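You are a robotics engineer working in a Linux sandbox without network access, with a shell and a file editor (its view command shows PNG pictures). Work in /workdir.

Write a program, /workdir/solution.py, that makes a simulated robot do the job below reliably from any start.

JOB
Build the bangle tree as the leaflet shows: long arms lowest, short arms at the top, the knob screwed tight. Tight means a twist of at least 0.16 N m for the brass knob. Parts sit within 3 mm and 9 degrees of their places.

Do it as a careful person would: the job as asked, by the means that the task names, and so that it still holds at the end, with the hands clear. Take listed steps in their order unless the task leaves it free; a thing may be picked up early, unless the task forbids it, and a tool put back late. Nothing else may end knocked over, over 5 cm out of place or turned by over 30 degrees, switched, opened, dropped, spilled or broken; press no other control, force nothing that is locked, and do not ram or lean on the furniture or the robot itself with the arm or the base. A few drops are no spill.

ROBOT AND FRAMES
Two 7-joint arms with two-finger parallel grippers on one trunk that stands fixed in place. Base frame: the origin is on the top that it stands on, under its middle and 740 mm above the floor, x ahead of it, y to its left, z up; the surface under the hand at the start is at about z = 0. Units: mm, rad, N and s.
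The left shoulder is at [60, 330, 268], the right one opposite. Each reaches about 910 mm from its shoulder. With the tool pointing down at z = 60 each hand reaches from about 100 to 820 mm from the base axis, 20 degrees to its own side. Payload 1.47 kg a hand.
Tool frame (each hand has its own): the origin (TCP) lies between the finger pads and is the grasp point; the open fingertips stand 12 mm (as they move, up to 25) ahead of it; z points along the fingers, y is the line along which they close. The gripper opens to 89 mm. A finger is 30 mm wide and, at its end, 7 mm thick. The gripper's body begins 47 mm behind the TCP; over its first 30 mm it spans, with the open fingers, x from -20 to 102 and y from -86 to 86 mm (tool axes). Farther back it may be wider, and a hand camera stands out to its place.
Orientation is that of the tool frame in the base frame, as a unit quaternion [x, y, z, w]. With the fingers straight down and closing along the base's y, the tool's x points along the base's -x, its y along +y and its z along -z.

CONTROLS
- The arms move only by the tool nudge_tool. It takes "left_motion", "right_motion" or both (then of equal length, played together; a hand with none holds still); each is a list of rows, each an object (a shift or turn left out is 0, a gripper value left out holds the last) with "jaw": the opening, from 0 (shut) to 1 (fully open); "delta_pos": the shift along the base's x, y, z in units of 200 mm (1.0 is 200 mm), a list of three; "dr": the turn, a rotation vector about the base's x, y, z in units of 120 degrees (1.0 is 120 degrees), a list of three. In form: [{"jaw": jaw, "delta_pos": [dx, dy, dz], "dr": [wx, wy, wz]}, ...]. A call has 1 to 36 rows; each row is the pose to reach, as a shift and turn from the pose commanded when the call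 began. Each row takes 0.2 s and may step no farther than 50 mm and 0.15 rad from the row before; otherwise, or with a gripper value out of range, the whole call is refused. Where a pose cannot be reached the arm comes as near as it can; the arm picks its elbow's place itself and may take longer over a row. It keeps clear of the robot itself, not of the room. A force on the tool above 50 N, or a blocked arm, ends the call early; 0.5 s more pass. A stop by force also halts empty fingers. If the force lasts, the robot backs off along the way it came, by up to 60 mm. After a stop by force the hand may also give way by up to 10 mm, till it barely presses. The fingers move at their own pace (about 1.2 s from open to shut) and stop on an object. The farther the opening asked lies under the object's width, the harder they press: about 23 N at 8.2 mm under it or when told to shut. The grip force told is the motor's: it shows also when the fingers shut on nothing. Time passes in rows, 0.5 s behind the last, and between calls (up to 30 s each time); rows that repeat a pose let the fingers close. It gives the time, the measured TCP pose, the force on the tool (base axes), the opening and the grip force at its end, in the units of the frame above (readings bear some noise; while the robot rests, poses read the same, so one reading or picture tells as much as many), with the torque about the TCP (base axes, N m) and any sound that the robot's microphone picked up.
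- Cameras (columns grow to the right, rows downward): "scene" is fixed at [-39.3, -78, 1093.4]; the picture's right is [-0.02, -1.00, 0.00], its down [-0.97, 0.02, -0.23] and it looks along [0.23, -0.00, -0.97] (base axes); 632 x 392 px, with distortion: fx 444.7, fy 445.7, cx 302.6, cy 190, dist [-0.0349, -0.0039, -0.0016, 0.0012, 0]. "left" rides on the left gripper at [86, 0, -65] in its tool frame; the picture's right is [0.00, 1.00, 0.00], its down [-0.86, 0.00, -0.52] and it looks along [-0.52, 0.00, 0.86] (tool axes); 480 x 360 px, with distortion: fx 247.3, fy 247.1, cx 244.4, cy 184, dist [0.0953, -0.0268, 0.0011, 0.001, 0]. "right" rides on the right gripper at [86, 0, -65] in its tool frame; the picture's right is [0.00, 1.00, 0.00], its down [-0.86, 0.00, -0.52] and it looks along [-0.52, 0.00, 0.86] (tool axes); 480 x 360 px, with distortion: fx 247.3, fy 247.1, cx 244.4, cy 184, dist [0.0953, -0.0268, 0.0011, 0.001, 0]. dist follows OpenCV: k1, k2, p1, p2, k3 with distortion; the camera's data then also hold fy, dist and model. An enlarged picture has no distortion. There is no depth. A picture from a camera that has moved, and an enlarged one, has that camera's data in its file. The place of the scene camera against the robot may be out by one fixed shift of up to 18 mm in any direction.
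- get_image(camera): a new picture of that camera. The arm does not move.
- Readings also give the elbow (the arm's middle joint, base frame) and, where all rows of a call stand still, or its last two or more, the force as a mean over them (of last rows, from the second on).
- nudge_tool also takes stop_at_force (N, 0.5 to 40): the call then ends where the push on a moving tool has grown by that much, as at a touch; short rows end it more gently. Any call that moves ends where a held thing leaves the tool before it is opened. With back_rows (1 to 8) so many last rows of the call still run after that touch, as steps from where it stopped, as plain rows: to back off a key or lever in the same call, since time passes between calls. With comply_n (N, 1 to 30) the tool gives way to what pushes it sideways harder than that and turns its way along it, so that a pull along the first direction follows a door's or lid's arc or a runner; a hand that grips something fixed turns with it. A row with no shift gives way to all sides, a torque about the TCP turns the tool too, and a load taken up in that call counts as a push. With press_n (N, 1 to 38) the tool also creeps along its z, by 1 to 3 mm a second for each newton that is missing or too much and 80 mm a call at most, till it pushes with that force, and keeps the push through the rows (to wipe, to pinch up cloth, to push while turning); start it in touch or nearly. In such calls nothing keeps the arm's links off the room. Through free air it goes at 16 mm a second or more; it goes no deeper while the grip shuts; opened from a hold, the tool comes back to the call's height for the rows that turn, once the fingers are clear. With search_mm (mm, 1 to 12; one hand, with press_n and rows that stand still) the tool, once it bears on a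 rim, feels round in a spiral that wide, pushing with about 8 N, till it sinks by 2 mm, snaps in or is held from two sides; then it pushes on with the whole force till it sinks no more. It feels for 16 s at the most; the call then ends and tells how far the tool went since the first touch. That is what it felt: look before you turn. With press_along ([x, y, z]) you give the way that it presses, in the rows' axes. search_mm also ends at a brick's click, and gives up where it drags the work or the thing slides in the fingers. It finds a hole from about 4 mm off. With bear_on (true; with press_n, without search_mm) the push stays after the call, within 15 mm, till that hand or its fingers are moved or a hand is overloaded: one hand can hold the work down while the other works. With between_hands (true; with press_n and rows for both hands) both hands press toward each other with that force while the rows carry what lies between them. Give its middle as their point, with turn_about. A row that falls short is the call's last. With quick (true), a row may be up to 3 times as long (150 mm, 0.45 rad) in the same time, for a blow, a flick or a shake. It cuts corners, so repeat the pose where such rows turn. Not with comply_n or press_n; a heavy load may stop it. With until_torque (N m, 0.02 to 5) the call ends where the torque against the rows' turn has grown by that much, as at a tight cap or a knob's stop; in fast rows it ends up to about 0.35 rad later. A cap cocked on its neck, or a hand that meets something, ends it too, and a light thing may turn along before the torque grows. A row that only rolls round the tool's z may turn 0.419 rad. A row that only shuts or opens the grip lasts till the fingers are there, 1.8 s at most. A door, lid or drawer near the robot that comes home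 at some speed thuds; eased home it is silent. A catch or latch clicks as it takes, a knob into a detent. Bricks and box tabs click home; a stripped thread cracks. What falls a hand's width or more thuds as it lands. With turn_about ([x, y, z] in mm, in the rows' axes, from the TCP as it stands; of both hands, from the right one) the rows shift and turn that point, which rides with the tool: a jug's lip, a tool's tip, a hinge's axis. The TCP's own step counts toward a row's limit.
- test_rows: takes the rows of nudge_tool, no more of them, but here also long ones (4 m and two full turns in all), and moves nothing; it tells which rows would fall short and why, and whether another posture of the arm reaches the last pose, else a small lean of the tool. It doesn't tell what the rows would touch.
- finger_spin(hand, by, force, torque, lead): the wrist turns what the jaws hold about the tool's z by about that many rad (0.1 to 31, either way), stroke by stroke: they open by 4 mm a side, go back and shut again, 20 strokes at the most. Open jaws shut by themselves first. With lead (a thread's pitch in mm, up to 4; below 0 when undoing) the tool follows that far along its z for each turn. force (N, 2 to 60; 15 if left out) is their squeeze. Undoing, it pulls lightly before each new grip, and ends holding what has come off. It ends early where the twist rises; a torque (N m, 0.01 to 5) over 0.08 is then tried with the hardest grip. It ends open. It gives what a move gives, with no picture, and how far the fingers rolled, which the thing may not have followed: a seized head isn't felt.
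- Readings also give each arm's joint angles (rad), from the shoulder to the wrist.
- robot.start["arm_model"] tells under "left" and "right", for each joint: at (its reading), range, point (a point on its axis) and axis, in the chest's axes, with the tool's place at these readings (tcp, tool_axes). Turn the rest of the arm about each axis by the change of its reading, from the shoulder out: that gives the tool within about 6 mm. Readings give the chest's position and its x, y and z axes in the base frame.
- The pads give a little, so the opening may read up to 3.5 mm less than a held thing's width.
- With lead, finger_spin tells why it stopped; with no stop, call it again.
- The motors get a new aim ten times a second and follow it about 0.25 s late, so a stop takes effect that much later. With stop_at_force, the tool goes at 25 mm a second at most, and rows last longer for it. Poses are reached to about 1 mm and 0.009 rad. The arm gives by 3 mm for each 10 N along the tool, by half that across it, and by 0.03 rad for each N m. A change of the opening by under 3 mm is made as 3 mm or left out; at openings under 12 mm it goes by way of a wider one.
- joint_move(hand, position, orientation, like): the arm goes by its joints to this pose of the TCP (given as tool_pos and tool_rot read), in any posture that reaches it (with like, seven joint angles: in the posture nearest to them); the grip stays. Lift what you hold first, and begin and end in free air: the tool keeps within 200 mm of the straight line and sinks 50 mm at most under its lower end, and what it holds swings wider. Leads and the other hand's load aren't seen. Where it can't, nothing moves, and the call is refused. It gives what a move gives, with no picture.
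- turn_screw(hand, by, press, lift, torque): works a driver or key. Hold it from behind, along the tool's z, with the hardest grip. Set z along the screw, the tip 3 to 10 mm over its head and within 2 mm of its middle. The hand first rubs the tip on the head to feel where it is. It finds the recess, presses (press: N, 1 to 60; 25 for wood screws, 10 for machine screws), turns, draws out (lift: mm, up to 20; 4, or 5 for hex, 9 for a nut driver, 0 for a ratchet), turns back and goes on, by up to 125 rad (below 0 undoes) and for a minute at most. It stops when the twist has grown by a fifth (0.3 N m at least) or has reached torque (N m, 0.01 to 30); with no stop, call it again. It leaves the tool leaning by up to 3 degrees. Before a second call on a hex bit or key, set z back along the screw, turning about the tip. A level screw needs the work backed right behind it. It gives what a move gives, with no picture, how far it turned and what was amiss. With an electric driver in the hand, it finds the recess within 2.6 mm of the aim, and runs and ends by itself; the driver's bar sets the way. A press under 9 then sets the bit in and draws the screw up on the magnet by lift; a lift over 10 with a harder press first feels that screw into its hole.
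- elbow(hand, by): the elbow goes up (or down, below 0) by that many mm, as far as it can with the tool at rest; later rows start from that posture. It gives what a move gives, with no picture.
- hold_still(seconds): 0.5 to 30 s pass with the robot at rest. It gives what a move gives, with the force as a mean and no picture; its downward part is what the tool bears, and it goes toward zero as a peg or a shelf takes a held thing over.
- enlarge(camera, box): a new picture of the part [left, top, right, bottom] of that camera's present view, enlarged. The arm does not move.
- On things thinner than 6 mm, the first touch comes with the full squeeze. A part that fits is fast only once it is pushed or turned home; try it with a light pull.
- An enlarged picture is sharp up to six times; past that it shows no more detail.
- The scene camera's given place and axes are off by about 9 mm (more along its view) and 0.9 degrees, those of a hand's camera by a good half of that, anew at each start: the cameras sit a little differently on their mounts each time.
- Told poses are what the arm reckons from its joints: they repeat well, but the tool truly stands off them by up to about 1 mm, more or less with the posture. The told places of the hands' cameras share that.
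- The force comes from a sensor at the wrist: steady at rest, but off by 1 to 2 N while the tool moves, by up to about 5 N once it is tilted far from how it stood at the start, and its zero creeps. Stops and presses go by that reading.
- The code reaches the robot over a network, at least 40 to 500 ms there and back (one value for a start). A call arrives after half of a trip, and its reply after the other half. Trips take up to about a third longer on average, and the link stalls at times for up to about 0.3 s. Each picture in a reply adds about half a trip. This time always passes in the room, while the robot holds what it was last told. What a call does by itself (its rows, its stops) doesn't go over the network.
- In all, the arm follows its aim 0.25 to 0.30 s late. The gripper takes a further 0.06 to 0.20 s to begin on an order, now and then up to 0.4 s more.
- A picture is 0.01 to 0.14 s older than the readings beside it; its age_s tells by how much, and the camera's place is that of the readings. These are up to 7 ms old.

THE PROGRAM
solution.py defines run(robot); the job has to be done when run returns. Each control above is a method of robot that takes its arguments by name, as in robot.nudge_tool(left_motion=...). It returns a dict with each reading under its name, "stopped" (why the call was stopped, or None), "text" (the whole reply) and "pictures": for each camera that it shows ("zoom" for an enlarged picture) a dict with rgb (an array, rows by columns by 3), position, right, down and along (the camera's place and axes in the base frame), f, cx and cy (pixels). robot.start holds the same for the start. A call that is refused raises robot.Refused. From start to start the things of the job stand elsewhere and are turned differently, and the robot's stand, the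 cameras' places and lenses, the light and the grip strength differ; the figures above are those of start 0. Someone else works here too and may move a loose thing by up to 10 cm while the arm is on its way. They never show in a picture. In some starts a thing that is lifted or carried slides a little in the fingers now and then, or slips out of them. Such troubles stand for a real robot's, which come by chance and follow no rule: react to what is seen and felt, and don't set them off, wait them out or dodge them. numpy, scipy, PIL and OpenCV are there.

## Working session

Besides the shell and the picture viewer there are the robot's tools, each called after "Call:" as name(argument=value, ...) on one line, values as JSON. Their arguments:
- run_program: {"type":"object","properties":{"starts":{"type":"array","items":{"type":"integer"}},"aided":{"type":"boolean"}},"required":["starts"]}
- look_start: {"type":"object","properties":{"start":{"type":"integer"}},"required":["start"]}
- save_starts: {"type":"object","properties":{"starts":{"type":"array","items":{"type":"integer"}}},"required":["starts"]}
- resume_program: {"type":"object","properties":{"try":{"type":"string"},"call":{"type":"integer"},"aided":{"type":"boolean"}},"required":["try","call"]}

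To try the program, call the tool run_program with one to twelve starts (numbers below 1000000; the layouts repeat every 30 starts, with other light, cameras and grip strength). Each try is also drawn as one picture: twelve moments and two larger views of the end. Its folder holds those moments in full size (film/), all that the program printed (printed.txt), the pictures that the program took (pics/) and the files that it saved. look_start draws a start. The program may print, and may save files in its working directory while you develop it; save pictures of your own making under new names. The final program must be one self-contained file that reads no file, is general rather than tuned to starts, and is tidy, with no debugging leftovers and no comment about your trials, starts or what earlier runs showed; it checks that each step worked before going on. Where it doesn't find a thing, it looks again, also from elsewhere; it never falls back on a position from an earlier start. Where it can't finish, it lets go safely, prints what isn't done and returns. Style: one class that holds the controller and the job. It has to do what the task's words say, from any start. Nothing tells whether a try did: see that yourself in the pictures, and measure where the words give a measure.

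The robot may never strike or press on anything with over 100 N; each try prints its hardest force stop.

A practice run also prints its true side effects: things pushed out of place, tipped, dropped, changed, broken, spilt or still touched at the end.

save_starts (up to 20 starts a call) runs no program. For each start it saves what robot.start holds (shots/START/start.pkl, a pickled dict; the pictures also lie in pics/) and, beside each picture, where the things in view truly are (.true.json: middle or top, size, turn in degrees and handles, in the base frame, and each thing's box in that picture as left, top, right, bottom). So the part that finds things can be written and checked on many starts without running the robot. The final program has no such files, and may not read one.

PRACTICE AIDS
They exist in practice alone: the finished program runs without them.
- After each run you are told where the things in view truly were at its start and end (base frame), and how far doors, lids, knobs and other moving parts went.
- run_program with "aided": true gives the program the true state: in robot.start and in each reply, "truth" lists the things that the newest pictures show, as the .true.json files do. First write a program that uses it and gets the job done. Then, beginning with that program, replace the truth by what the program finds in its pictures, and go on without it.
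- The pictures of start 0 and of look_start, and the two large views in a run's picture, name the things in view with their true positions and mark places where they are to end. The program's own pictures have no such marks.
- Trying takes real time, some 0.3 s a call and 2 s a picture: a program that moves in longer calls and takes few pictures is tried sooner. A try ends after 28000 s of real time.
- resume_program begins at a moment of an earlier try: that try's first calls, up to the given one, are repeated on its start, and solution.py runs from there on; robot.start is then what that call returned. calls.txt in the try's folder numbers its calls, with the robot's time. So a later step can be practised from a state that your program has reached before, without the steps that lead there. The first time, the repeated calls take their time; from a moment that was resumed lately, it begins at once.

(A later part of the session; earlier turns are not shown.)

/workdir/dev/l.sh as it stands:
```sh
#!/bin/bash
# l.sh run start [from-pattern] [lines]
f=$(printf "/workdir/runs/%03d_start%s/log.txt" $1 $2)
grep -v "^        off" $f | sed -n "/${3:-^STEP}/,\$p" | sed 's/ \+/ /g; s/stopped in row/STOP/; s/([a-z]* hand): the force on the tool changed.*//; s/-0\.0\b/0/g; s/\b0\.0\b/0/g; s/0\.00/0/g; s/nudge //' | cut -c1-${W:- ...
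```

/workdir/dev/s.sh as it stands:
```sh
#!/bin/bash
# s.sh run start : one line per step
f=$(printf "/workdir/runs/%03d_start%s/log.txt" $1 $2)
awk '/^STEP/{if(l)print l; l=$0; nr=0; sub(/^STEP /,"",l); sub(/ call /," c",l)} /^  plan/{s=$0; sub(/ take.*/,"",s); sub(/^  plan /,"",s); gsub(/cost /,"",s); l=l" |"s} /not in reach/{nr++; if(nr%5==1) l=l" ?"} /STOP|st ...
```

View /workdir/runs/027_start28/film.png

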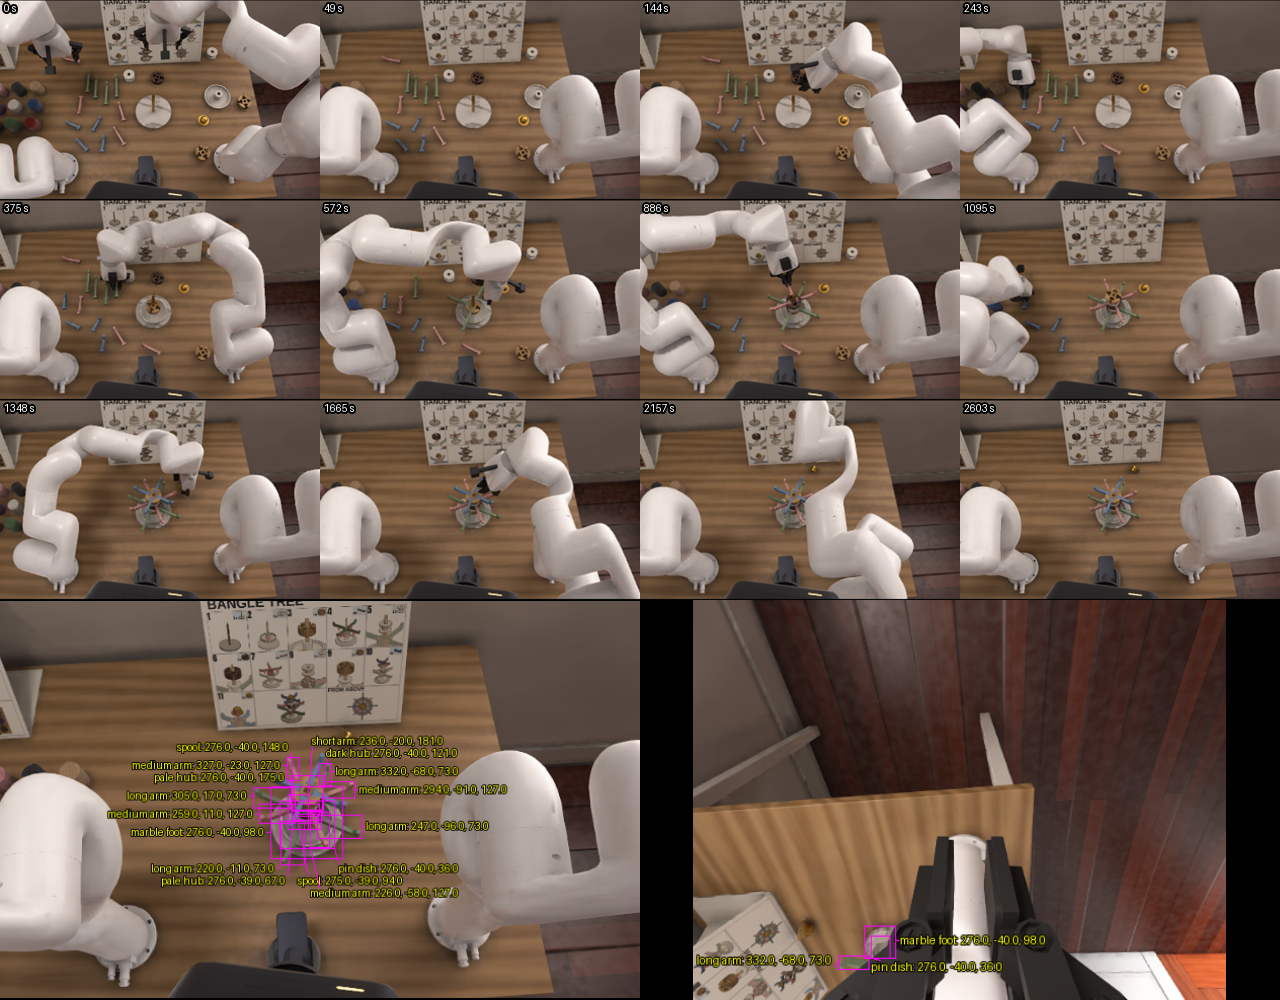

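```bash
cd /workdir && dev/l.sh 27 28 "^STEP 18" 75 | cut -c1-150 | grep -v "not in reach" | head -64; cat dev/v.py
```

```text
STEP 18 knob t 1335.7 call 1012
 plan knob left fit cost 2.7 take [379.9 -180.0 30.0|-90.0 0 -180.0] give [276.5 -39.1 216.0|-25.9 0 180.0]
 t1338.3 l 1 [315.2 -71.5 270.2|-40.2 8.3 179.8] F [ 0.3 -0.8 -0.6] o 43.1 j3 1.3 j7 0.5 e 544 
 t1342.2 l 14 [380.5 -179.3 84.7|-90.0 0.1 -179.7] F [ 0.2 -0.9 -0.5] o 43.1 j3 1.0 j7 -0.1 e 430 
 fit [135] ['knob'] share 0.74 n 170 (0.05 -0.16 0.02|0 -0.01 0) [380.5 -179.6 0|0 0 0]
 t1345.5 l 3 [380.7 -179.4 64.9|-90.1 0 -179.7] F [ 0.2 -0.9 -0.4] o 43.1 j3 1.0 j7 -0.1 e 423 
 t1347.9 l 7 [380.5 -180.0 29.7|-90.1 -0.2 179.9] F [ 0.2 -1.1 0. ] o 43.1 j3 0.9 j7 -0.1 e 407 
 t1349.2 l 1 [380.6 -179.7 29.3|-90.1 -0.2 179.9] F [ 0.7 -1. 0.5] o 29.1 j3 0.9 j7 -0.1 e 408 
 t1352.8 l 18 [328.2 -111.1 239.4|-58.2 0 180.0] F [ 0.1 -0.9 -0.4] o 0 j3 1.3 j7 0.3 e 530 heard: thud|STOP 12 (left hand): the held thing left the t
PRINT Setback: the left hand didn't get there: STOP 12 (left hand): the held thing left the tool; the commanded pose is now the measured one
 t1355.2 l 7 [327.9 -111.2 269.9|-58.2 -0.1 179.9] F [ 0.3 -1. -0.5] o 0 j3 1.3 j7 0.3 e 534 
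 t1356.6 l 1 [328.0 -111.2 269.8|-58.2 -0.1 179.9] F [ 0.1 -1.1 -0.4] o 13.9 j3 1.3 j7 0.3 e 534 
 t1360.1 l 11 [283.3 0.6 239.6|-100.0 -30.9 -179.9] F [ 0.2 -1.3 0.2] o 13.9 j3 2.1 j7 -0.3 e 440 
 fit [136] ['foot'] share 0.96 n 111 (-0.17 -0.19 -1.16|-0.07 -0.06 -0) [275.3 -39.4 -1.2|64.1 -0.1 -0.1]
 t1363.8 l 3 [281.6 0 259.7|-100.0 -31.0 -180.0] F [ 0. -1.2 0.1] o 13.9 j3 2.1 j7 -0.3 e 439 
 fit [137, 138] [] share 0.75 n 1010 (0.65 -0.24 -0.42|-0.10 -0.14 -0.07) [274.9 -38.9 -0.4|64.1 -0.1 -0.1]
 t1373.5 l 7 [335.7 -71.7 240.0|-99.9 -31.0 180.0] F [ 0.1 -1.3 0.2] o 13.9 j3 1.8 j7 -0.4 e 467 
 t1383.1 l 15 [292.3 -98.2 239.3|-19.9 -31.0 179.7] F [-0.6 -0.7 -0.2] o 13.9 j3 2.5 j7 1.4 e 563 
 t1387.9 l 9 [298.5 -85.7 360.0|-39.9 -31.1 -179.9] F [-0.5 -0.5 -0.1] o 13.9 j3 2.5 j7 0.9 e 548 
 t1390.7 l 1 [298.3 -85.9 359.9|-39.8 -31.1 180.0] F [-0.5 -0.6 -0.2] o 13.9 j3 2.5 j7 0.9 e 548 
 t1395.3 l 18 [454.5 399.2 379.7|9.6 -25.0 -179.8] F [-0.2 -0.8 -0.8] o 13.9 j3 2.4 j7 0.7 e 448 
 t1400.4 l 12 [441.4 152.4 379.7|-45.2 -24.9 -179.9] F [-0.5 -0.7 -0.4] o 13.9 j3 2.3 j7 0.3 e 458 
 t1405.4 l 11 [343.6 -7.7 330.4|0 0 179.8] F [ 0.1 -1. -0.6] o 13.9 j3 2.2 j7 1.1 e 559 
 t1411.8 l 19 [344.0 -7.1 330.4|-109.6 -0.1 179.8] F [ 0.1 -1. -0.6] o 13.9 j3 2.0 j7 -0.7 e 533 
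 t1415.7 l 6 [343.3 -7.3 329.7|-100.1 -0.2 -179.8] F [ 0.4 -1. -0.7] o 13.9 j3 2.0 j7 -0.5 e 538 
 t1421.4 l 15 [215.2 -17.5 380.1|-26.2 -25.2 179.8] F [-0.5 -0.6 -0.7] o 13.9 j3 2.8 j7 1.2 e 535 
 t1424.7 l 3 [214.3 -17.3 400.3|-26.2 -25.1 179.8] F [-0.1 -0.6 -0.7] o 13.9 j3 2.8 j7 1.2 e 536 
 t1429.3 l joint 0 [31.4 658.7 399.8|95.1 0 179.8] F [ 0. -1.1 -0.9] o 13.9 j3 0 j7 0 e 553 
 t1432.0 r 1 [31.7 -658.3 401.1|-94.9 0.1 -180.0] F [-0.2 0.8 -0.4] o 13.9 j3 0 j7 0 e 553 
 t1434.8 r 9 [59.7 -669.9 360.4|-59.9 -9.9 -180.0] F [-0.8 0.7 0.1] o 13.9 j3 -0.1 j7 -0.6 e 541 
 t1440.4 r 15 [159.4 -697.0 379.5|-134.7 -25.0 180.0] F [-0.6 0.1 -0.1] o 13.9 j3 0.6 j7 1.0 e 531 
 t1447.0 r 19 [365.9 -588.4 380.4|-29.9 -25.0 179.8] F [-0.9 1.2 0.5] o 13.9 j3 0.3 j7 -0.4 e 536 
 t1452.0 r 11 [459.5 -330.5 379.6|-0.1 -24.9 -179.8] F [-0.5 1.3 0.3] o 13.9 j3 0.5 j7 -0.4 e 517 
STEP 18 knob t 1453.2 call 1100
 plan knob right fit cost 4.5 take [474.4 -136.4 30.0|-180.0 0 -180.0] give [274.9 -38.9 216.0|19.1 0 180.0]
 t1455.5 r 1 [459.6 -330.1 379.7|-0.2 -25.0 -179.7] F [-0.5 1.3 0.4] o 43.1 j3 0.5 j7 -0.4 e 517 
 t1462.7 r 31 [474.7 -138.5 84.8|179.6 -0.3 180.0] F [-0.5 0.8 -0.1] o 43.1 j3 0.7 j7 -2.5 e 544 
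 fit [152] ['knob'] share 0.23 n 52 (1.44 -0.26 -1.94|0 0 0) [478.9 -138.7 -1.9|0 0 0]
PRINT Setback: the knob isn't where it was
 t1467.6 r 11 [473.9 -137.5 269.9|179.9 -0.1 179.9] F [-0.5 0.9 -0.1] o 43.1 j3 0.7 j7 -2.8 e 563 
 t1469.1 r 1 [473.9 -137.4 269.9|179.9 -0.1 179.9] F [-0.4 0.9 -0.1] o 13.9 j3 0.7 j7 -2.8 e 563 
 t1473.8 r 16 [283.1 -79.0 240.2|100.1 -30.9 179.8] F [ 0.3 1. -0.4] o 13.9 j3 0.6 j7 -1.8 e 504 
 fit [153] ['foot'] share 0.94 n 103 (-0.22 0.09 -0.88|0.06 0.10 0) [276.1 -39.1 -0.9|64.1 0.1 0.1]
 t1477.6 r 3 [283.2 -78.6 259.6|100.1 -30.8 179.9] F [ 0.3 0.9 -0.5] o 13.9 j3 0.5 j7 -1.8 e 503 
 fit [154, 155] [] share 0.75 n 1124 (0.26 -0.84 0.01|-0.11 0.04 0.01) [276.2 -39.2 0|64.1 0 -0.1]
 t1488.3 r 10 [468.4 -176.8 239.6|79.7 -31.2 -179.7] F [ 0.1 1.2 -0.2] o 13.9 j3 0.6 j7 -1.7 e 562 
 t1497.3 r 15 [436.1 -137.4 239.6|-0.1 -31.2 -179.9] F [-0.6 1.2 0.6] o 13.9 j3 1.1 j7 -0.1 e 445 
 t1502.0 r 9 [437.6 -123.4 359.2|-19.8 -31.1 180.0] F [-0.8 1.2 0.7] o 13.9 j3 1.0 j7 0.3 e 424 
 t1504.6 r 1 [437.3 -123.7 359.1|-19.9 -31.1 -179.9] F [-0.8 1.2 0.7] o 13.9 j3 1.0 j7 0.3 e 425 
 t1510.7 r 25 [61.1 -670.0 360.4|-60.0 -9.9 -179.9] F [-0.5 0.9 0.1] o 13.9 j3 0 j7 -0.6 e 541 
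 t1516.4 r 15 [159.7 -697.7 379.6|-135.3 -25.1 -179.8] F [-0.6 0.4 -0.1] o 13.9 j3 0.7 j7 1.0 e 526 
 t1522.9 r 19 [367.2 -588.2 380.1|-29.7 -25.2 179.7] F [-0.6 1. 0.6] o 13.9 j3 0.3 j7 -0.5 e 535 
 t1527.9 r 11 [459.7 -330.8 380.4|0.2 -24.7 180.0] F [-0.6 1.2 0.4] o 13.9 j3 0.6 j7 -0.5 e 513 
 t1532.8 r 11 [371.0 -112.1 330.1|-15.2 -0.1 179.9] F [-0.3 0.7 -0.1] o 13.9 j3 0.9 j7 0.3 e 493 
 t1536.6 r 6 [372.4 -112.1 329.5|-24.8 0.1 -179.9] F [-0.3 1. -0.2] o 13.9 j3 1.0 j7 0.4 e 489 
 t1543.1 r 19 [371.5 -113.6 329.8|85.0 0 180.0] F [-0.4 1. -0.2] o 13.9 j3 0.8 j7 -1.2 e 542 
 t1548.9 r 15 [231.0 -36.2 380.2|10.1 -25.2 179.9] F [-0.3 1.5 0.2] o 13.9 j3 0.7 j7 0.1 e 364 
STEP 18 knob t 1550.1 call 1169
 plan knob right fit cost 4.8 take [476.8 -145.2 30.0|165.0 0 180.0] give [276.2 -39.2 216.0|34.1 0 180.0]
 t1552.2 r 1 [230.5 -36.6 380.2|10.1 -25.1 179.8] F [-0.2 1.5 0.2] o 43.1 j3 0.7 j7 0.1 e 364 
 t1558.4 r 26 [477.2 -146.1 84.9|164.7 0.1 179.8] F [-0.4 1.2 -0.1] o 43.1 j3 0.9 j7 -2.2 e 539 
 fit [167] ['knob'] share 0.20 n 45 (0.58 -0.21 -0.54|-0 0 0) [476.4 -143.4 -0.5|0 0 0]
PRINT Setback: the knob isn't where it was
 t1563.2 r 11 [477.0 -145.9 270.8|164.6 0.2 179.9] F [-0.3 0.9 -0.3] o 43.1 j3 1.0 j7 -2.6 e 562 
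import sys,cv2,glob,os,numpy as np
run=glob.glob(f'/workdir/runs/{int(sys.argv[1]):03d}_start'+(sys.argv[2]))[0]
import pickle
ims=[]; K=None
for a in sys.argv[3:]:
    raw=a.endswith('r'); n=int(a.rstrip('r')); im=None if raw or not os.path.exists(f"{run}/v{n:03d}.jpg") else cv2.imread(f'{run}/v{n:03d}.jpg')
    if im is None:
        K=K or {k['number']:k for k in pickle.load(open(run+'/views.pkl','rb'))}; im=np.ascontiguousarray(K[n]['rgb'][:,:,::-1])
    cv2.putText(im,a,(4,16),0,0.6,(0,255,255),2); ims.append(im)
cols=3 if len(ims)>4 or len(ims)==3 else 2
cols=min(cols,len(ims))
while len(ims)%cols: ims.append(ims[0]*0)
cv2.imwrite('/workdir/pics/a.png',np.vstack([np.hstack(ims[i:i+cols]) for i in range(0,len(ims),cols)]))
```

```bash
cd /workdir && python3 dev/v.py 27 28 135r 152r 167r 156r
```

```text
(no output)
```

View /workdir/pics/a.png

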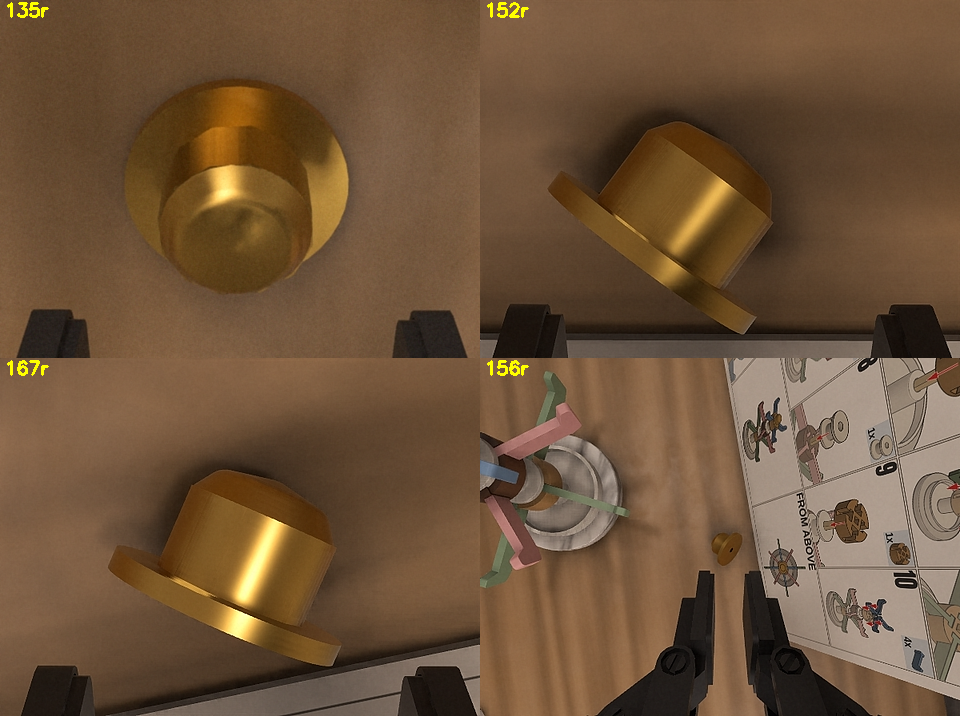

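```bash
cd /workdir && W=230 dev/s.sh 27 19 | head -36; grep -h "held thing left" runs/02[2-7]_start*/log.txt | grep -v PRINT | cut -c1-120
```

```text
0 - t 0.0 c0
0 - t 136.2 c71 |medium arm right move 6.3 s
0 dish t 176.5 c89 |dish right fit 1.7 !!the dish isn't where it was
0 dish t 211.2 c115 |dish right fit 2.6 s s s s s s s s s s s !!the dish has shifted in the fingers s
0 dish t 370.8 c246 |dish right fit 2.4 ? !!the right hand would fall short s
0 dish t 430.6 c290 |dish right fit 2.1 !!the dish isn't where it was
0 dish t 462.1 c316 |dish right fit 2.4 !!the dish isn't where it was
0 dish t 494.9 c342 |dish right fit 3.6 !!the dish isn't where it was
0 dish t 527.4 c368 |dish right fit 3.6 s
1 pale hub t 582.2 c409 |pale hub right fit 1.3 s
2 long arm t 634.3 c450 |long arm right fit 1.6
3 long arm t 685.3 c497 |long arm right fit 1.7
4 long arm t 736.0 c544 |long arm right fit 2.1
5 long arm t 788.0 c591 |foot right move 0.2 s
5 long arm t 817.3 c616 |long arm right fit 8.2 s
6 spool t 883.5 c659 |spool right fit 7.1 s
7 dark hub t 947.1 c700 |dark hub right fit 2.1 s
8 medium arm t 995.2 c741 |medium arm right fit 1.2
9 medium arm t 1047.6 c788 |medium arm right fit 1.7
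10 medium arm t 1099.0 c835 |medium arm right fit 1.7
11 medium arm t 1149.7 c882 |medium arm right fit 4.5 s s
12 spool t 1203.8 c933 |spool right fit 6.1 s
13 pale hub t 1250.2 c974 |pale hub right fit 2.4 s
14 short arm t 1295.0 c1015 |short arm right fit 1.2 s s s s s s s s s s s s !!the short arm isn't in its place
14 short arm t 1657.4 c1314 |short arm right fit 1.2
15 short arm t 1710.9 c1361 |short arm right fit 4.2 s !!the short arm isn't in its place s !!the foot isn't where it was !!the foot isn't where it was !!the foot isn't where it was !!the foot isn't where it was !!the foot isn't w
    t334.2 r nudge 18 [351.8 -351.0 163.7|-26.5 39.9 -179.9] F [-0.2  0.2 -0.4] o 24.8 j3 1.5 j7 -0.5 e 448 stopped in r
    t841.1 r nudge 25 [220.1 -608.2 129.5|-90.0 39.8 179.9] F [-0.3  0.3 -0.1] o 13.7 j3 -0.8 j7 0.1 e 542 stopped in ro
    t788.6 r nudge 21 [389.1 -99.3 241.4|-85.1 -0.4 -179.9] F [ 0.6 -1.5 -0.2] o 0.0 j3 0.4 j7 2.0 e 564 heard: thud|sto
    t1155.7 r nudge 36 [295.2 -199.8 102.0|1.2 24.3 179.9] F [ 0.9 -1.9 -0.2] o 0.0 j3 -0.1 j7 0.3 e 565 stopped in row 
    t489.1 r nudge 29 [347.6 -293.7 80.0|63.9 -29.8 179.8] F [ 0.5 -1.3  0.2] o 0.0 j3 -1.0 j7 -1.3 e 520 stopped in row
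    t660.3 r nudge 15 [250.1 -40.0 110.8|-21.2 0.2 -179.7] F [-0.2  1.  -0.2] o 0.0 j3 1.3 j7 0.6 e 440 stopped in row 6
    t987.0 r nudge 1 [332.6 -523.1 62.3|-15.0 32.3 179.9] F [ 0.5 -0.1  0.3] o 13.9 j3 2.0 j7 2.2 e 375 stopped in row 1
    t428.9 r nudge 15 [368.9 74.1 126.6|-10.8 12.2 -179.7] F [ 0.1  0.  -0.1] o 0.0 j3 1.0 j7 1.3 e 502 stopped in row 8
    t1352.8 l nudge 18 [328.2 -111.1 239.4|-58.2 -0.0 180.0] F [ 0.1 -0.9 -0.4] o 0.0 j3 1.3 j7 0.3 e 530 heard: thud|st
```

```bash
cd /workdir && W=140 dev/l.sh 27 19 "^STEP 0 dish t 211" 48 | sed 's/j3.* e [0-9]*//'
```

```text
STEP 0 dish t 211.2 call 115
 plan dish right fit cost 2.6 take [425.0 -517.7 42.8|-120.0 40.0 180.0] give [370.6 -337.4 58.8|-29.4 40.0 180.0]
 t215.3 r 1 [432.7 -477.8 239.9|-80.1 -31.1 180.0] F [ 0.2 -0.3 0. ] o 46.0  
 t219.9 r 17 [424.0 -518.2 96.2|-120.0 39.9 179.8] F [-0.4 -0.6 0.3] o 46.0  
 fit [23] ['dish'] share 0.97 n 393 (-1.39 -1.35 1.47|-0.15 -0.07 -0) [431.0 -503.6 1.5|0 -0.1 -0.1]
 t223.2 r 3 [423.5 -516.7 77.3|-119.9 39.9 179.8] F [-0.2 -0.6 0.3] o 46.0  
 t225.6 r 7 [423.3 -516.9 42.6|-120.3 39.9 179.9] F [-0.2 -0.3 0.3] o 46.0  
 t227.2 r 1 [423.4 -516.7 42.8|-120.2 39.9 180.0] F [0.3 0.1 1.2] o 30.8  
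 t232.3 r 20 [369.9 -336.8 250.8|-29.4 39.9 -179.7] F [ 0. -0.4 -0.5] o 29.6  
 t234.1 r 4 [397.3 -289.3 251.1|-29.4 39.9 -179.7] F [ 0.1 -0.6 -0.4] o 29.6  
 fit [24] ['dish'] share 0.75 n 165 (0.43 1.79 0.07|-0.38 0.49 0) [382.7 -282.7 209.5|90.4 0.4 -0.5]
 t237.8 r 5 [342.6 -385.7 250.9|-29.4 39.9 179.8] F [-0.1 -0.5 -0.5] o 29.6  
 fit [25] ['dish'] share 0.78 n 171 (0.22 -0.05 0.11|0.07 -0.11 -0) [328.2 -377.3 210.1|90.8 0.5 -0.2]
 fit [24, 25] ['foot'] share 0.86 n 349 (0.40 1.51 -0.61|-0.05 0.04 0.09) [356.2 -329.3 -0.6|75.7 0 -0.1]
 t241.3 r 4 [371.7 -336.8 247.0|-29.1 40.3 -179.9] F [-0.1 -0.3 -0.4] o 29.6  
 t242.5 r 1 [371.5 -337.2 241.8|-29.1 40.3 180.0] F [-0.1 -0.3 -0.4] o 29.6  
 t243.7 r 1 [371.5 -337.6 237.9|-29.3 40.2 -179.4] F [-0.1 -0.3 -0.3] o 29.6  
 t248.2 r 18 [371.5 -337.7 216.2|-29.3 40.1 -179.4] F [-0.2 -0.5 -0.3] o 29.6  
 t250.5 r 32 [371.4 -337.6 193.0|-29.3 40.2 -179.4] F [-0.6 -0.2 -0.8] o 29.6  STOP 7 
 t251.7 r 1 [371.0 -337.5 194.2|-29.3 40.2 -179.4] F [-0.3 -0.4 -0.6] o 29.6  
 t253.9 r 36 [370.7 -337.4 186.4|-29.3 40.2 -179.4] F [-0.4 0. -0.5] o 29.6  STOP 6 
 t255.0 r 1 [370.8 -337.4 187.3|-29.3 40.2 -179.4] F [-0.1 -0.2 -0.4] o 29.6  
 t263.2 r 36 [370.9 -337.3 115.7|-29.1 40.2 -179.4] F [ 0. -0.2 -0.4] o 29.6  
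 t269.8 r 28 [370.9 -337.2 64.3|-29.3 40.2 -179.4] F [ 0. -0.5 -0.5] o 29.6  STOP 28 
 t270.9 r 1 [371.1 -337.2 65.3|-29.3 40.2 -179.4] F [-0.2 -0.4 -0.4] o 29.6  
 t273.3 r 7 [371.5 -337.4 242.0|-29.3 40.2 -179.4] F [-0.1 -0.5 -0.7] o 29.6  
 t274.7 r 1 [371.1 -337.1 241.6|-29.2 40.4 179.8] F [ 0.1 -0.5 -0.6] o 29.6  
 t275.9 r 1 [370.8 -337.1 237.9|-29.2 40.4 179.8] F [ 0.2 -0.3 -0.6] o 29.6  
 t280.5 r 18 [370.3 -337.1 216.6|-29.2 40.4 179.8] F [-0.1 -0.4 -0.5] o 29.6  
 t288.0 r 32 [370.2 -337.6 63.5|-29.5 40.3 -179.9] F [-0.2 0.2 -0.7] o 29.6  STOP 32 
 t289.4 r 1 [371.0 -336.9 64.5|-29.5 40.3 180.0] F [-0.3 -0.4 -0.4] o 29.6  
 t291.1 r 3 [371.0 -336.6 62.5|-29.5 40.4 -179.9] F [ 0.1 -0.6 0.2] o 29.6  STOP 3 
 t292.3 r 1 [370.7 -336.9 63.8|-29.5 40.3 180.0] F [-0.1 -0.5 -0.6] o 29.6  
 t293.9 r 2 [370.7 -336.9 62.7|-29.5 40.4 -179.9] F [ 0. -0.7 0.4] o 29.6  STOP 2 
 t295.1 r 1 [370.9 -337.1 63.5|-29.5 40.3 180.0] F [-0.2 -0.7 -0.3] o 29.6  
 t297.4 r 7 [370.9 -337.0 241.7|-29.4 40.5 -179.9] F [ 0. -0.7 -0.4] o 29.6  
 t298.6 r 1 [372.2 -338.1 241.1|-29.4 40.3 -180.0] F [-0.2 -0.3 -0.5] o 29.6  
 t299.9 r 1 [372.1 -338.2 237.8|-29.4 40.5 -179.9] F [ 0. -0.3 -0.3] o 29.6  
 t303.3 r 18 [371.2 -337.4 226.4|-29.4 40.5 -179.9] F [-0.6 0.1 -0.6] o 29.6  STOP 12 
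 t304.5 r 1 [371.8 -337.6 228.0|-29.4 40.3 -180.0] F [-0.1 -0.2 -0.2] o 29.6  
 t306.8 r 10 [371.1 -337.7 222.3|-29.5 40.4 -179.9] F [-0.5 0. -0.8] o 29.6  STOP 7 
 t308.0 r 1 [371.4 -337.5 223.2|-29.4 40.4 -179.8] F [-0.1 -0.4 -0.6] o 29.6  
 t310.2 r 6 [371.1 -337.6 216.2|-29.4 40.5 -179.9] F [ 0.1 -0.4 -0.3] o 29.6  
 t317.8 r 32 [371.2 -337.6 62.6|-29.4 40.5 -179.9] F [ 0. -0.7 0.7] o 29.6  STOP 32 
 t319.0 r 1 [371.1 -337.6 63.6|-29.3 40.3 -179.8] F [-0.2 -0.5 -0.6] o 29.6  
 t320.5 r 2 [371.3 -337.6 62.7|-29.4 40.5 -179.9] F [ 0.1 -0.2 0.3] o 29.6  STOP 2 
 t321.7 r 1 [371.4 -337.5 63.4|-29.3 40.3 -179.8] F [ 0. -0.2 -0.6] o 29.6  
 t323.3 r 2 [371.2 -337.5 62.7|-29.4 40.5 -179.9] F [ 0. -0.3 0.5] o 29.6  STOP 2 
```

```bash
cd /workdir && W=150 dev/l.sh 27 19 "^STEP 0 dish t 211" 400 | sed 's/j3.* e [0-9]*//' | sed -n '49,175p' | grep -E "fit|PRINT|STEP|plan|reach" | head -40; python3 dev/v.py 27 19 23 24 25 26 27 28
```

```text
 fit [26] ['dish'] share 0.41 n 95 (2.18 0.69 -3.68|-1.31 1.60 -0) [384.2 -280.0 206.1|90.5 1.4 -1.5]
PRINT Setback: the dish has shifted in the fingers
 fit [27] ['foot'] share 0.98 n 175 (-0.03 -1.53 0.47|-0.43 0.17 -0.38) [357.8 -330.4 0.5|75.2 0.2 -0.4]
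 fit [28, 29] ['foot'] share 0.90 n 197 (-0.35 -1.23 0.12|-0.29 0.10 0.24) [357.4 -330.1 0.1|75.4 0.1 -0.3]
STEP 0 dish t 370.8 call 246
 plan dish right fit cost 2.4 take [420.8 -514.3 42.8|-134.7 40.0 -180.0] give [357.3 -315.1 58.8|90.4 40.0 180.0]
 fit [31] ['dish'] share 0.97 n 390 (-0.72 -0.94 1.48|-0.16 -0.03 0) [432.1 -504.6 1.5|0.3 0 -0.2]
 not in reach r 36 [358.5 -316.9 251.0|88.0 39.9 -180.0] right hand would fall short: row 30, 31, 32, 33, 34, 35, 36 (row 30: the arm would meet the r
PRINT Setback: the right hand would fall short
 fit [32] ['foot'] share 0.98 n 174 (-0.37 -0.52 0.39|-0.40 0.18 -0.67) [357.8 -330.6 0.4|74.7 0.2 -0.4]
 fit [33, 34] ['foot'] share 0.93 n 201 (-0.60 -1.12 0.10|-0.29 0.14 0.41) [357.5 -330.5 0.1|75.2 0.1 -0.3]
STEP 0 dish t 430.6 call 290
 plan dish right fit cost 2.1 take [431.4 -512.9 42.8|-45.0 40.0 180.0] give [370.4 -322.9 58.8|30.2 40.0 180.0]
 fit [36] ['dish'] share 0.47 n 197 (1.55 -1.57 1.02|-0 -0.06 0) [418.9 -499.9 1.0|0 -0.1 0]
PRINT Setback: the dish isn't where it was
 fit [37] ['foot'] share 0.98 n 175 (-0.07 -1.44 0.24|-0.43 0.20 -0.11) [357.6 -330.9 0.2|75.1 0.2 -0.4]
 fit [38, 39] ['foot'] share 0.90 n 198 (-0.42 -1.13 0.08|-0.27 0.14 0.52) [357.1 -330.4 0.1|75.6 0.1 -0.3]
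STEP 0 dish t 462.1 call 316
 plan dish right fit cost 2.4 take [428.0 -489.6 42.8|60.0 40.0 180.0] give [371.6 -334.1 58.8|-14.4 40.0 180.0]
 fit [41] ['dish'] share 0.41 n 171 (-0.38 -0.02 -0.42|-0.03 -0.06 -0) [417.6 -506.6 -0.4|0 -0.1 0]
PRINT Setback: the dish isn't where it was
 fit [42] ['foot'] share 1.00 n 179 (-1.20 0.31 -0.17|-0.02 0.22 0.60) [356.5 -330.1 -0.2|76.2 0.2 0]
 fit [43, 44] ['foot'] share 1.00 n 219 (-0.53 0.11 -0.04|-0.02 0.15 -0.37) [356.5 -330.4 0|75.8 0.2 0]
STEP 0 dish t 494.9 call 342
 plan dish right fit cost 3.6 take [428.1 -514.8 42.8|-60.0 40.0 180.0] give [370.9 -326.3 58.8|15.8 40.0 180.0]
 fit [46] ['dish'] share 0.39 n 162 (0.47 -0.69 0.37|0.02 -0.08 0) [418.1 -498.0 0.4|0 -0.1 0]
PRINT Setback: the dish isn't where it was
 fit [47] ['foot'] share 0.99 n 177 (-0.81 -1.49 0.16|-0.43 0.16 -0.32) [357.7 -330.3 0.2|75.5 0.2 -0.4]
 fit [48, 49] ['foot'] share 0.91 n 197 (-0.43 -1.19 0.10|-0.28 0.12 0.80) [357.8 -330.0 0.1|76.3 0.1 -0.3]
STEP 0 dish t 527.4 call 368
 plan dish right fit cost 3.6 take [431.9 -512.6 42.8|-45.0 40.0 180.0] give [372.7 -329.6 58.8|1.3 40.0 180.0]
 fit [51] ['dish'] share 0.97 n 397 (3.01 -2.45 1.62|-0.03 -0.16 0) [420.3 -501.5 1.6|0 -0.2 0]
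 fit [52] ['dish'] share 0.81 n 181 (0.25 -0.60 0.16|-0.17 -0.30 0) [356.9 -276.0 209.9|46.2 -0.2 -0.3]
 fit [53] ['dish'] share 0.80 n 179 (0.36 -0.06 0.06|-0.03 -0.05 0) [360.0 -385.0 210.3|46.1 -0.7 -0.3]
 fit [52, 53] ['foot'] share 0.80 n 313 (0.21 1.32 0.12|-0.06 0.03 -0.31) [356.5 -329.5 0.1|76.0 0 -0.1]
 fit [54] ['foot'] share 0.79 n 428 (0.23 0.14 0.13|-0.05 0.08 0.04) [356.6 -329.7 0.1|76.3 0.1 -0.1]
 fit [54] ['dish'] share 0.87 n 360 (-0.97 0.22 0.51|-0.05 -0.17 -0) [355.8 -330.3 16.5|46.3 -0.2 -0.1]
STEP 1 pale hub t 582.2 call 409
 plan pale hub right fit cost 1.3 take [132.6 -607.1 28.2|-77.2 40.0 180.0] give [366.2 -338.8 84.2|-43.7 40.0 180.0]
 fit [55] ['pale hub'] share 0.90 n 482 (-1.16 -2.27 1.60|-0.13 -0.01 -0.05) [129.4 -595.2 1.6|42.7 0 -0.1]
```

View /workdir/pics/a.png

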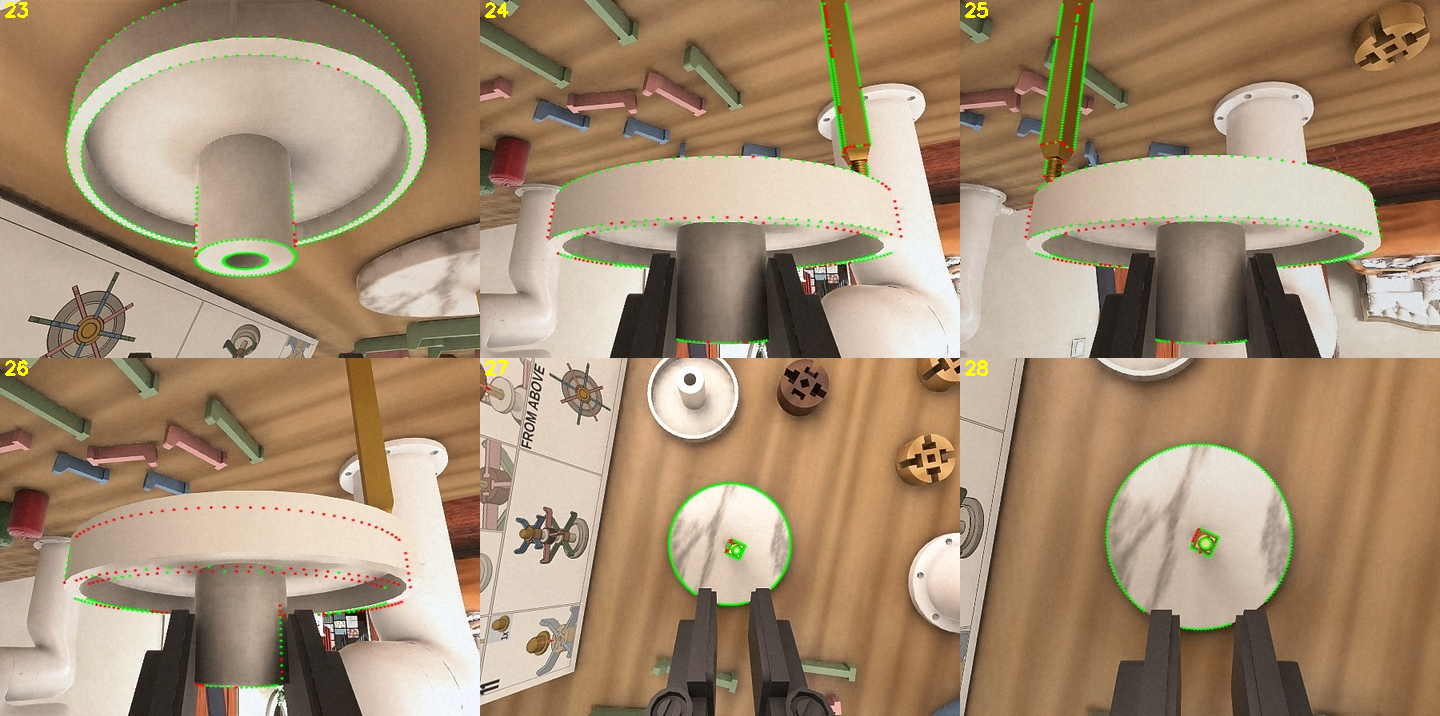

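```bash
cd /workdir && grep -h "^survey cpu" runs/027_start*/log.txt | sed 's/array//g; s/ \+/ /g' | cut -c1-140; W=150 dev/l.sh 27 19 "^STEP 14 short arm t 1295" 400 | sed 's/j3.* e [0-9]*//' | grep -E "fit|PRINT|STEP|plan|reach|STOP" | head -64
```

```text
survey cpu 83 {'left': ([ 0.22, -1.81, -5.94, 0.02, 0.19, 0.54]), 'right': ([ 3.21, 3.58, -4.47, -0.06, -0.34, -0.12])}
survey cpu 84 {'left': ([ 1.73, -0.5 , 10.68, 0.22, -0.04, 0.24]), 'right': ([-9.4 , 0.77, 5.3 , -0.21, -0.36, 0.4 ])}
survey cpu 86 {'left': ([ 3.07, -3.57, 11.48, 0.27, 0.38, 0.14]), 'right': ([-2.91, 1.79, 3.17, -0.22, 0.16, 0.11])}
survey cpu 80 {'left': ([ 7.85, -1.68, 4.81, 0.48, -0.44, 0.13]), 'right': ([-3.01, -3.34, 9.84, -0.1 , -0.17, 0.08])}
survey cpu 85 {'left': ([-1.19, 2.76, 9.42, -0.28, -0.26, 0.24]), 'right': ([ 6.37, -2.93, 2.05, 0.31, 0.45, -0.74])}
survey cpu 84 {'left': ([-0.31, 0.78, -8.6 , -0.21, 0.35, -0.29]), 'right': ([-2.99, 1.77, -5.13, 0.18, 0.49, -0.24])}
survey cpu 68 {'left': ([ 1.84, 0.27, -3.37, -0.11, 0.03, -0.17]), 'right': ([ 0.02, 4.61, -9.67, -0.27, 0.03, 0.18])}
survey cpu 83 {'left': ([-0.94, 4.29, -2.61, 0.61, -0.38, 0.05]), 'right': ([-4.53, -4.77, 1.56, 0.2 , 0.06, 0.25])}
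survey cpu 66 {'left': ([-3.56, -1.78, 10.16, -0.55, 0.24, 0.14]), 'right': ([-1.84, -0.48, 1.21, 0.29, -0.27, -0.12])}
survey cpu 83 {'left': ([ 3.33, 0.3 , -5.93, -0.04, 0.21, 0.04]), 'right': ([-3.26, -1.94, -2.08, 0.69, -0.16, -0.13])}
survey cpu 68 {'left': ([ 2.94, -4.39, -8.31, -0.72, 0.03, 0.5 ]), 'right': ([ 0.73, -2.76, -6.99, -0.12, -0.07, 0.38])}
STEP 14 short arm t 1295.0 call 1015
 plan short arm right fit cost 1.2 take [276.6 15.5 27.2|15.4 0 180.0] give [406.6 -299.2 195.2|31.5 0 180.0]
 fit [133] ['short arm'] share 0.83 n 201 (1.16 0.13 0.90|0.01 -0.02 0.32) [262.7 8.8 0.9|15.7 0 0]
 fit [134] [] share 0.79 n 124 (0.04 0.38 1.34|-0.11 0.23 -0) [355.6 -330.4 1.3|122.4 0.2 -0.1]
 fit [135] ['short arm'] share 0.52 n 16 (-0.01 -0.32 1.42|0 0.82 -0) [365.0 -261.2 209.6|31.7 1.2 -0.2]
 fit [136] ['short arm'] share 0.50 n 16 (-0.01 0.01 0.05|-0 0.08 -0) [421.9 -354.8 209.7|31.3 0.8 0]
 fit [135, 136] ['pale hub'] share 0.93 n 709 (-0.45 0.44 1.65|0.03 0.03 0.08) [355.3 -330.1 165.6|31.6 0 0]
 t1331.1 r 14 [405.6 -299.1 207.7|31.6 -0.8 -179.7] F [ 0.5 -0.4 -0.8] o 8.0  STOP 8 
 t1334.0 r 10 [405.7 -298.8 207.4|31.6 -0.8 -179.7] F [ 0.3 0. -0.7] o 8.0  STOP 4 
 t1337.2 r 9 [405.7 -299.1 207.1|31.6 -0.9 -179.8] F [ 0.2 -0.4 -1.4] o 8.0  STOP 4 
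 t1344.8 r 14 [405.5 -299.0 205.4|31.6 -0.4 -179.9] F [ 1.2 0.3 -0.8] o 8.0  STOP 10 
 t1347.7 r 8 [405.3 -299.0 205.9|31.6 -0.4 -179.9] F [ 0.4 -0.2 -1. ] o 8.0  STOP 4 
 t1350.7 r 8 [405.3 -298.6 205.4|31.7 -0.5 -179.9] F [ 0.6 -0.2 -1.4] o 8.0  STOP 4 
 t1358.4 r 15 [405.6 -298.4 205.6|31.5 -0.5 179.9] F [ 0.2 -0.4 -1.3] o 8.0  STOP 10 
 t1361.2 r 8 [405.9 -298.2 205.3|31.6 -0.2 179.8] F [-1.7 -2.5 -0.8] o 8.0  STOP 4 
 t1364.3 r 7 [406.1 -298.3 204.3|31.6 -0.2 -179.9] F [-0.3 -0.8 -1.4] o 8.0  STOP 4 
 fit [137] ['short arm'] share 0.64 n 21 (-0.01 -0.02 0.17|-0 0.49 0) [365.1 -259.7 208.4|31.5 0.4 -0.1]
 fit [138] ['short arm'] share 0.58 n 18 (-0.01 -0.01 -0.49|-0 -0.68 -0) [422.9 -354.6 208.3|31.5 -0.3 -0.1]
 fit [137, 138] ['pale hub'] share 0.94 n 705 (-0.53 0.05 1.40|-0.11 -0.07 -0.50) [355.5 -330.5 165.4|31.0 -0.1 -0.1]
 t1382.6 r 14 [405.3 -299.8 209.5|30.9 -0.5 179.8] F [ 2. 0.8 -2. ] o 8.0  STOP 7 
 t1386.4 r 11 [405.5 -299.7 204.8|30.9 -0.5 179.8] F [ 3.1 2. -1.4] o 8.0  STOP 9 
 t1389.6 r 7 [405.7 -299.0 202.3|30.9 -0.4 179.8] F [ 1.8 0.5 -0.9] o 8.0  STOP 6 
 fit [139] ['short arm'] share 0.71 n 82 (0.01 -0.40 -1.31|0 3.05 -0.06) [395.2 -307.0 168.0|30.9 3.0 -0.2]
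 fit [140] [] share 0.85 n 126 (-0.03 0.22 0.99|-0.08 -0.03 -0) [355.8 -330.4 1.0|122.4 0 -0.1]
 fit [141] ['foot'] share 0.71 n 110 (-0.09 -0.17 0.71|-0.07 0.02 -0) [356.1 -330.3 0.7|122.4 0 -0.1]
 fit [141] ['pale hub'] share 0.89 n 327 (-0.36 0.21 0.26|-0.11 0.03 -0.26) [355.0 -330.3 164.3|31.3 0 -0.1]
 fit [141] ['short arm'] share 0.28 n 38 (-0.59 -0.43 -0.13|-0.19 -0.45 0.77) [392.6 -307.3 167.9|32.3 -0.4 -0.2]
 fit [142] ['foot'] share 0.83 n 79 (-0.32 -0.24 0.46|0.01 0.03 -0) [356.5 -330.4 0.5|122.4 0 0]
 fit [142] ['pale hub'] share 0.85 n 340 (-0.82 -0.19 0.90|-0.42 -0.18 -0.09) [355.3 -330.4 164.9|31.2 -0.2 -0.4]
 fit [142] ['short arm'] share 0.14 n 20 (-0.13 -0.05 -0.09|0.07 -0.09 1.65) [394.5 -307.6 167.9|33.2 -0.1 0.1]
 fit [143] ['foot'] share 0.87 n 73 (-0.80 0.08 0.40|-0.24 0.46 0) [356.9 -331.1 0.4|122.4 0.5 -0.2]
 fit [144, 145] [] share 0.79 n 709 (-1.19 -0.86 0.34|-0.24 0.25 0.34) [356.4 -330.7 0.3|122.8 0.3 -0.2]
 fit [146] ['foot'] share 0.83 n 131 (-1.11 0.40 0.26|0.03 -0 -0) [356.7 -330.7 0.3|122.8 0 0]
 fit [146] ['pale hub'] share 0.87 n 412 (-0.82 0.01 1.01|-0.15 -0.04 -0.28) [355.3 -330.4 165.0|31.2 0 -0.2]
 fit [146] ['short arm'] share 0.15 n 20 (-0.35 0.68 0.33|-0.21 -0.29 -0.31) [392.6 -307.7 168.3|31.6 -0.3 -0.2]
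PRINT Setback: the short arm isn't in its place
 fit [147] ['foot'] share 0.84 n 104 (-0.38 -0.48 -0.32|0.05 0.15 -0) [356.0 -330.7 -0.3|122.8 0.1 0.1]
 fit [148, 149] [] share 0.89 n 609 (-0.50 -0.59 0.24|-0.07 0.10 0.04) [355.9 -330.8 0.2|122.8 0.1 -0.1]
STEP 14 short arm t 1657.4 call 1314
 plan short arm right fit cost 1.2 take [199.4 -56.3 27.2|20.0 0 180.0] give [386.7 -381.6 195.2|-58.7 0 180.0]
 fit [178] ['short arm'] share 0.96 n 182 (-0.13 0.25 -0.11|0.01 -0.03 0.15) [181.1 -60.9 -0.1|20.1 0 0]
 fit [179] [] share 0.85 n 138 (-0.17 1.17 0.34|-0.16 0.21 0.03) [355.0 -331.6 0.3|122.8 0.2 -0.2]
 fit [180] ['short arm'] share 0.97 n 33 (-0 -0.39 0.68|0 -0.44 -0.03) [424.7 -339.7 208.4|-58.7 -0.4 0.3]
 fit [181] ['short arm'] share 0.97 n 33 (0 -0.01 -0.03|0 -0.03 -0.02) [331.5 -397.1 208.5|-58.8 -0.5 0.3]
 fit [180, 181] ['pale hub'] share 0.97 n 746 (-1.52 0.65 0.65|-0.09 0.08 -0.21) [354.3 -331.1 164.6|31.1 0.1 -0.1]
 fit [182] ['short arm'] share 1.00 n 19 (0 -0.03 0.05|0 0.11 -0) [376.4 -368.5 168.0|-58.8 0.2 0]
 fit [183] [] share 0.93 n 137 (0.23 1.23 -0.20|0.01 0.05 -0) [354.7 -331.3 -0.2|122.8 0.1 0]
 fit [184] ['foot'] share 0.71 n 114 (-0.73 0.15 -0.21|0.01 0.12 -0) [355.0 -331.5 -0.2|122.8 0.1 0]
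 fit [184] ['pale hub'] share 0.81 n 302 (0.17 0.16 0.10|-0.11 0.17 -0.61) [354.4 -331.3 164.1|30.7 0.2 -0.1]
 fit [184] ['short arm'] share 0.93 n 141 (-0.11 -0.25 -0.41|0.58 1.05 -0.57) [376.9 -368.4 167.1|-59.3 3.1 0.6]
STEP 15 short arm t 1710.9 call 1361
 plan short arm right fit cost 4.2 take [59.2 -155.4 31.4|38.6 24.0 180.0] give [414.6 -296.2 199.4|30.7 24.0 180.0]
 fit [185] ['short arm'] share 0.78 n 183 (0.12 0 0.23|-0.05 -0.04 -0.39) [40.5 -173.7 0.2|38.2 0 0]
 fit [186] [] share 0.79 n 347 (0.36 -1.44 0.72|-0.36 0.11 0.42) [356.0 -330.4 0.7|123.2 0.1 -0.4]
 fit [187] ['short arm'] share 0.67 n 4 (0 -0 -0.64|-0 0.47 -0) [364.6 -262.1 207.3|30.4 0.4 -0.1]
 fit [188] ['short arm'] share 0.67 n 4 (-0 -0 0|-0 -0 -0) [420.9 -356.7 207.5|30.4 0.4 -0.1]
 fit [187, 188] ['pale hub'] share 0.89 n 881 (0.53 0.44 1.31|0.05 -0.10 0.27) [355.3 -330.9 165.3|30.9 -0.1 0]
 t1751.8 r 5 [414.4 -295.4 200.7|30.8 23.4 179.9] F [ 0.8 0.1 -0.4] o 8.0  STOP 5 
 fit [189] ['short arm'] share 0.83 n 5 (0 0 -1.09|0 0.80 0) [392.5 -308.0 167.5|30.9 0.8 0]
 fit [190] [] share 0.87 n 154 (0.69 -1.29 0.88|-0.14 0.01 0.02) [355.7 -330.2 0.9|122.8 0 -0.1]
 fit [191] ['foot'] share 0.71 n 109 (0.11 -1.25 0.64|-0.06 0.02 0) [356.0 -330.7 0.6|122.8 0 -0.1]
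 fit [191] ['pale hub'] share 0.80 n 224 (-0.14 -0.02 0.11|0.13 0.08 0.17) [355.2 -330.1 164.1|30.8 0.1 0.1]
 fit [191] ['short arm'] share 0.35 n 62 (-0.58 -0.34 0.53|1.21 1.07 1.33) [392.8 -308.3 167.8|32.0 4.1 1.3]
 fit [192] ['foot'] share 0.82 n 74 (-1.22 0.03 0.37|0 0.02 0) [356.7 -330.7 0.4|122.8 0 0]
```

```bash
cd /workdir && python3 dev/v.py 27 19 133 135 139 141r 142 191r
```

```text
(no output)
```

View /workdir/pics/a.png

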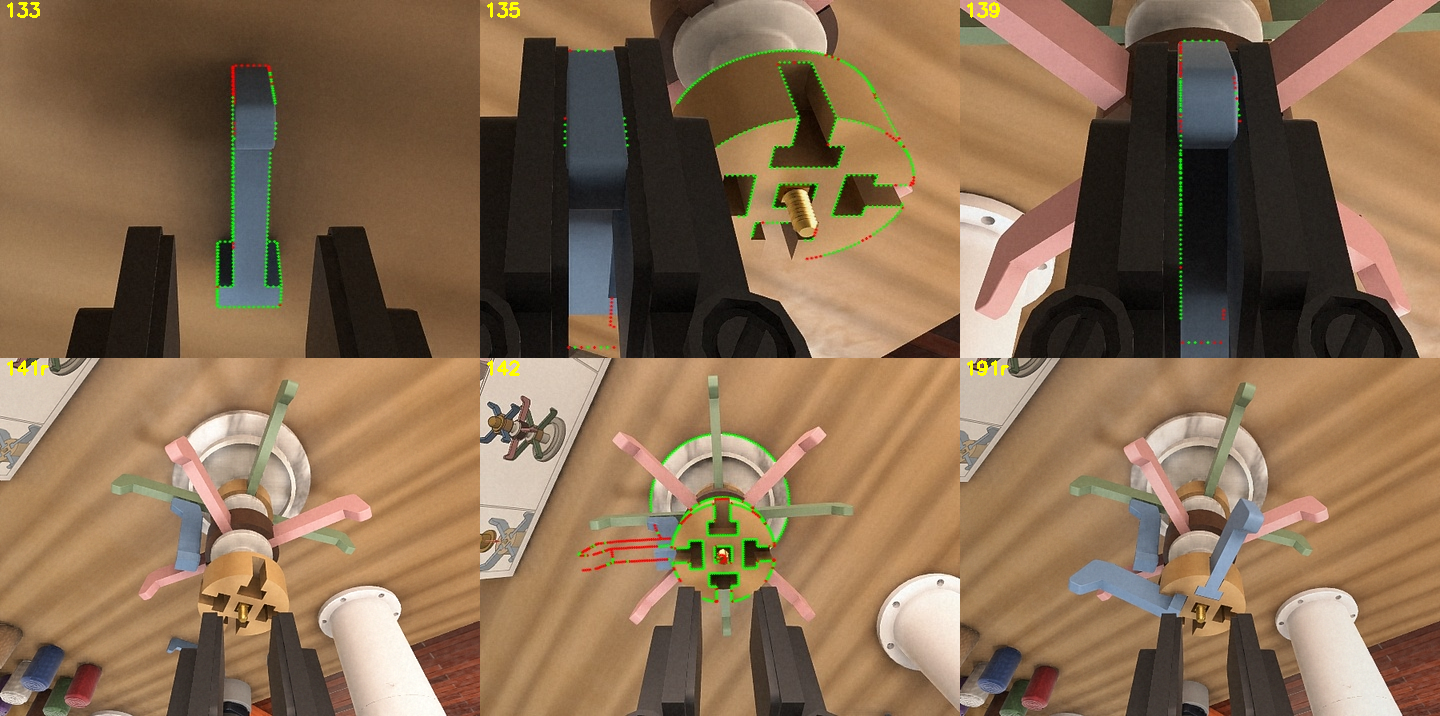

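```bash
cd /workdir && python3 dev/v.py 27 19 135 137 180 187 189 193r
```

```text
(no output)
```

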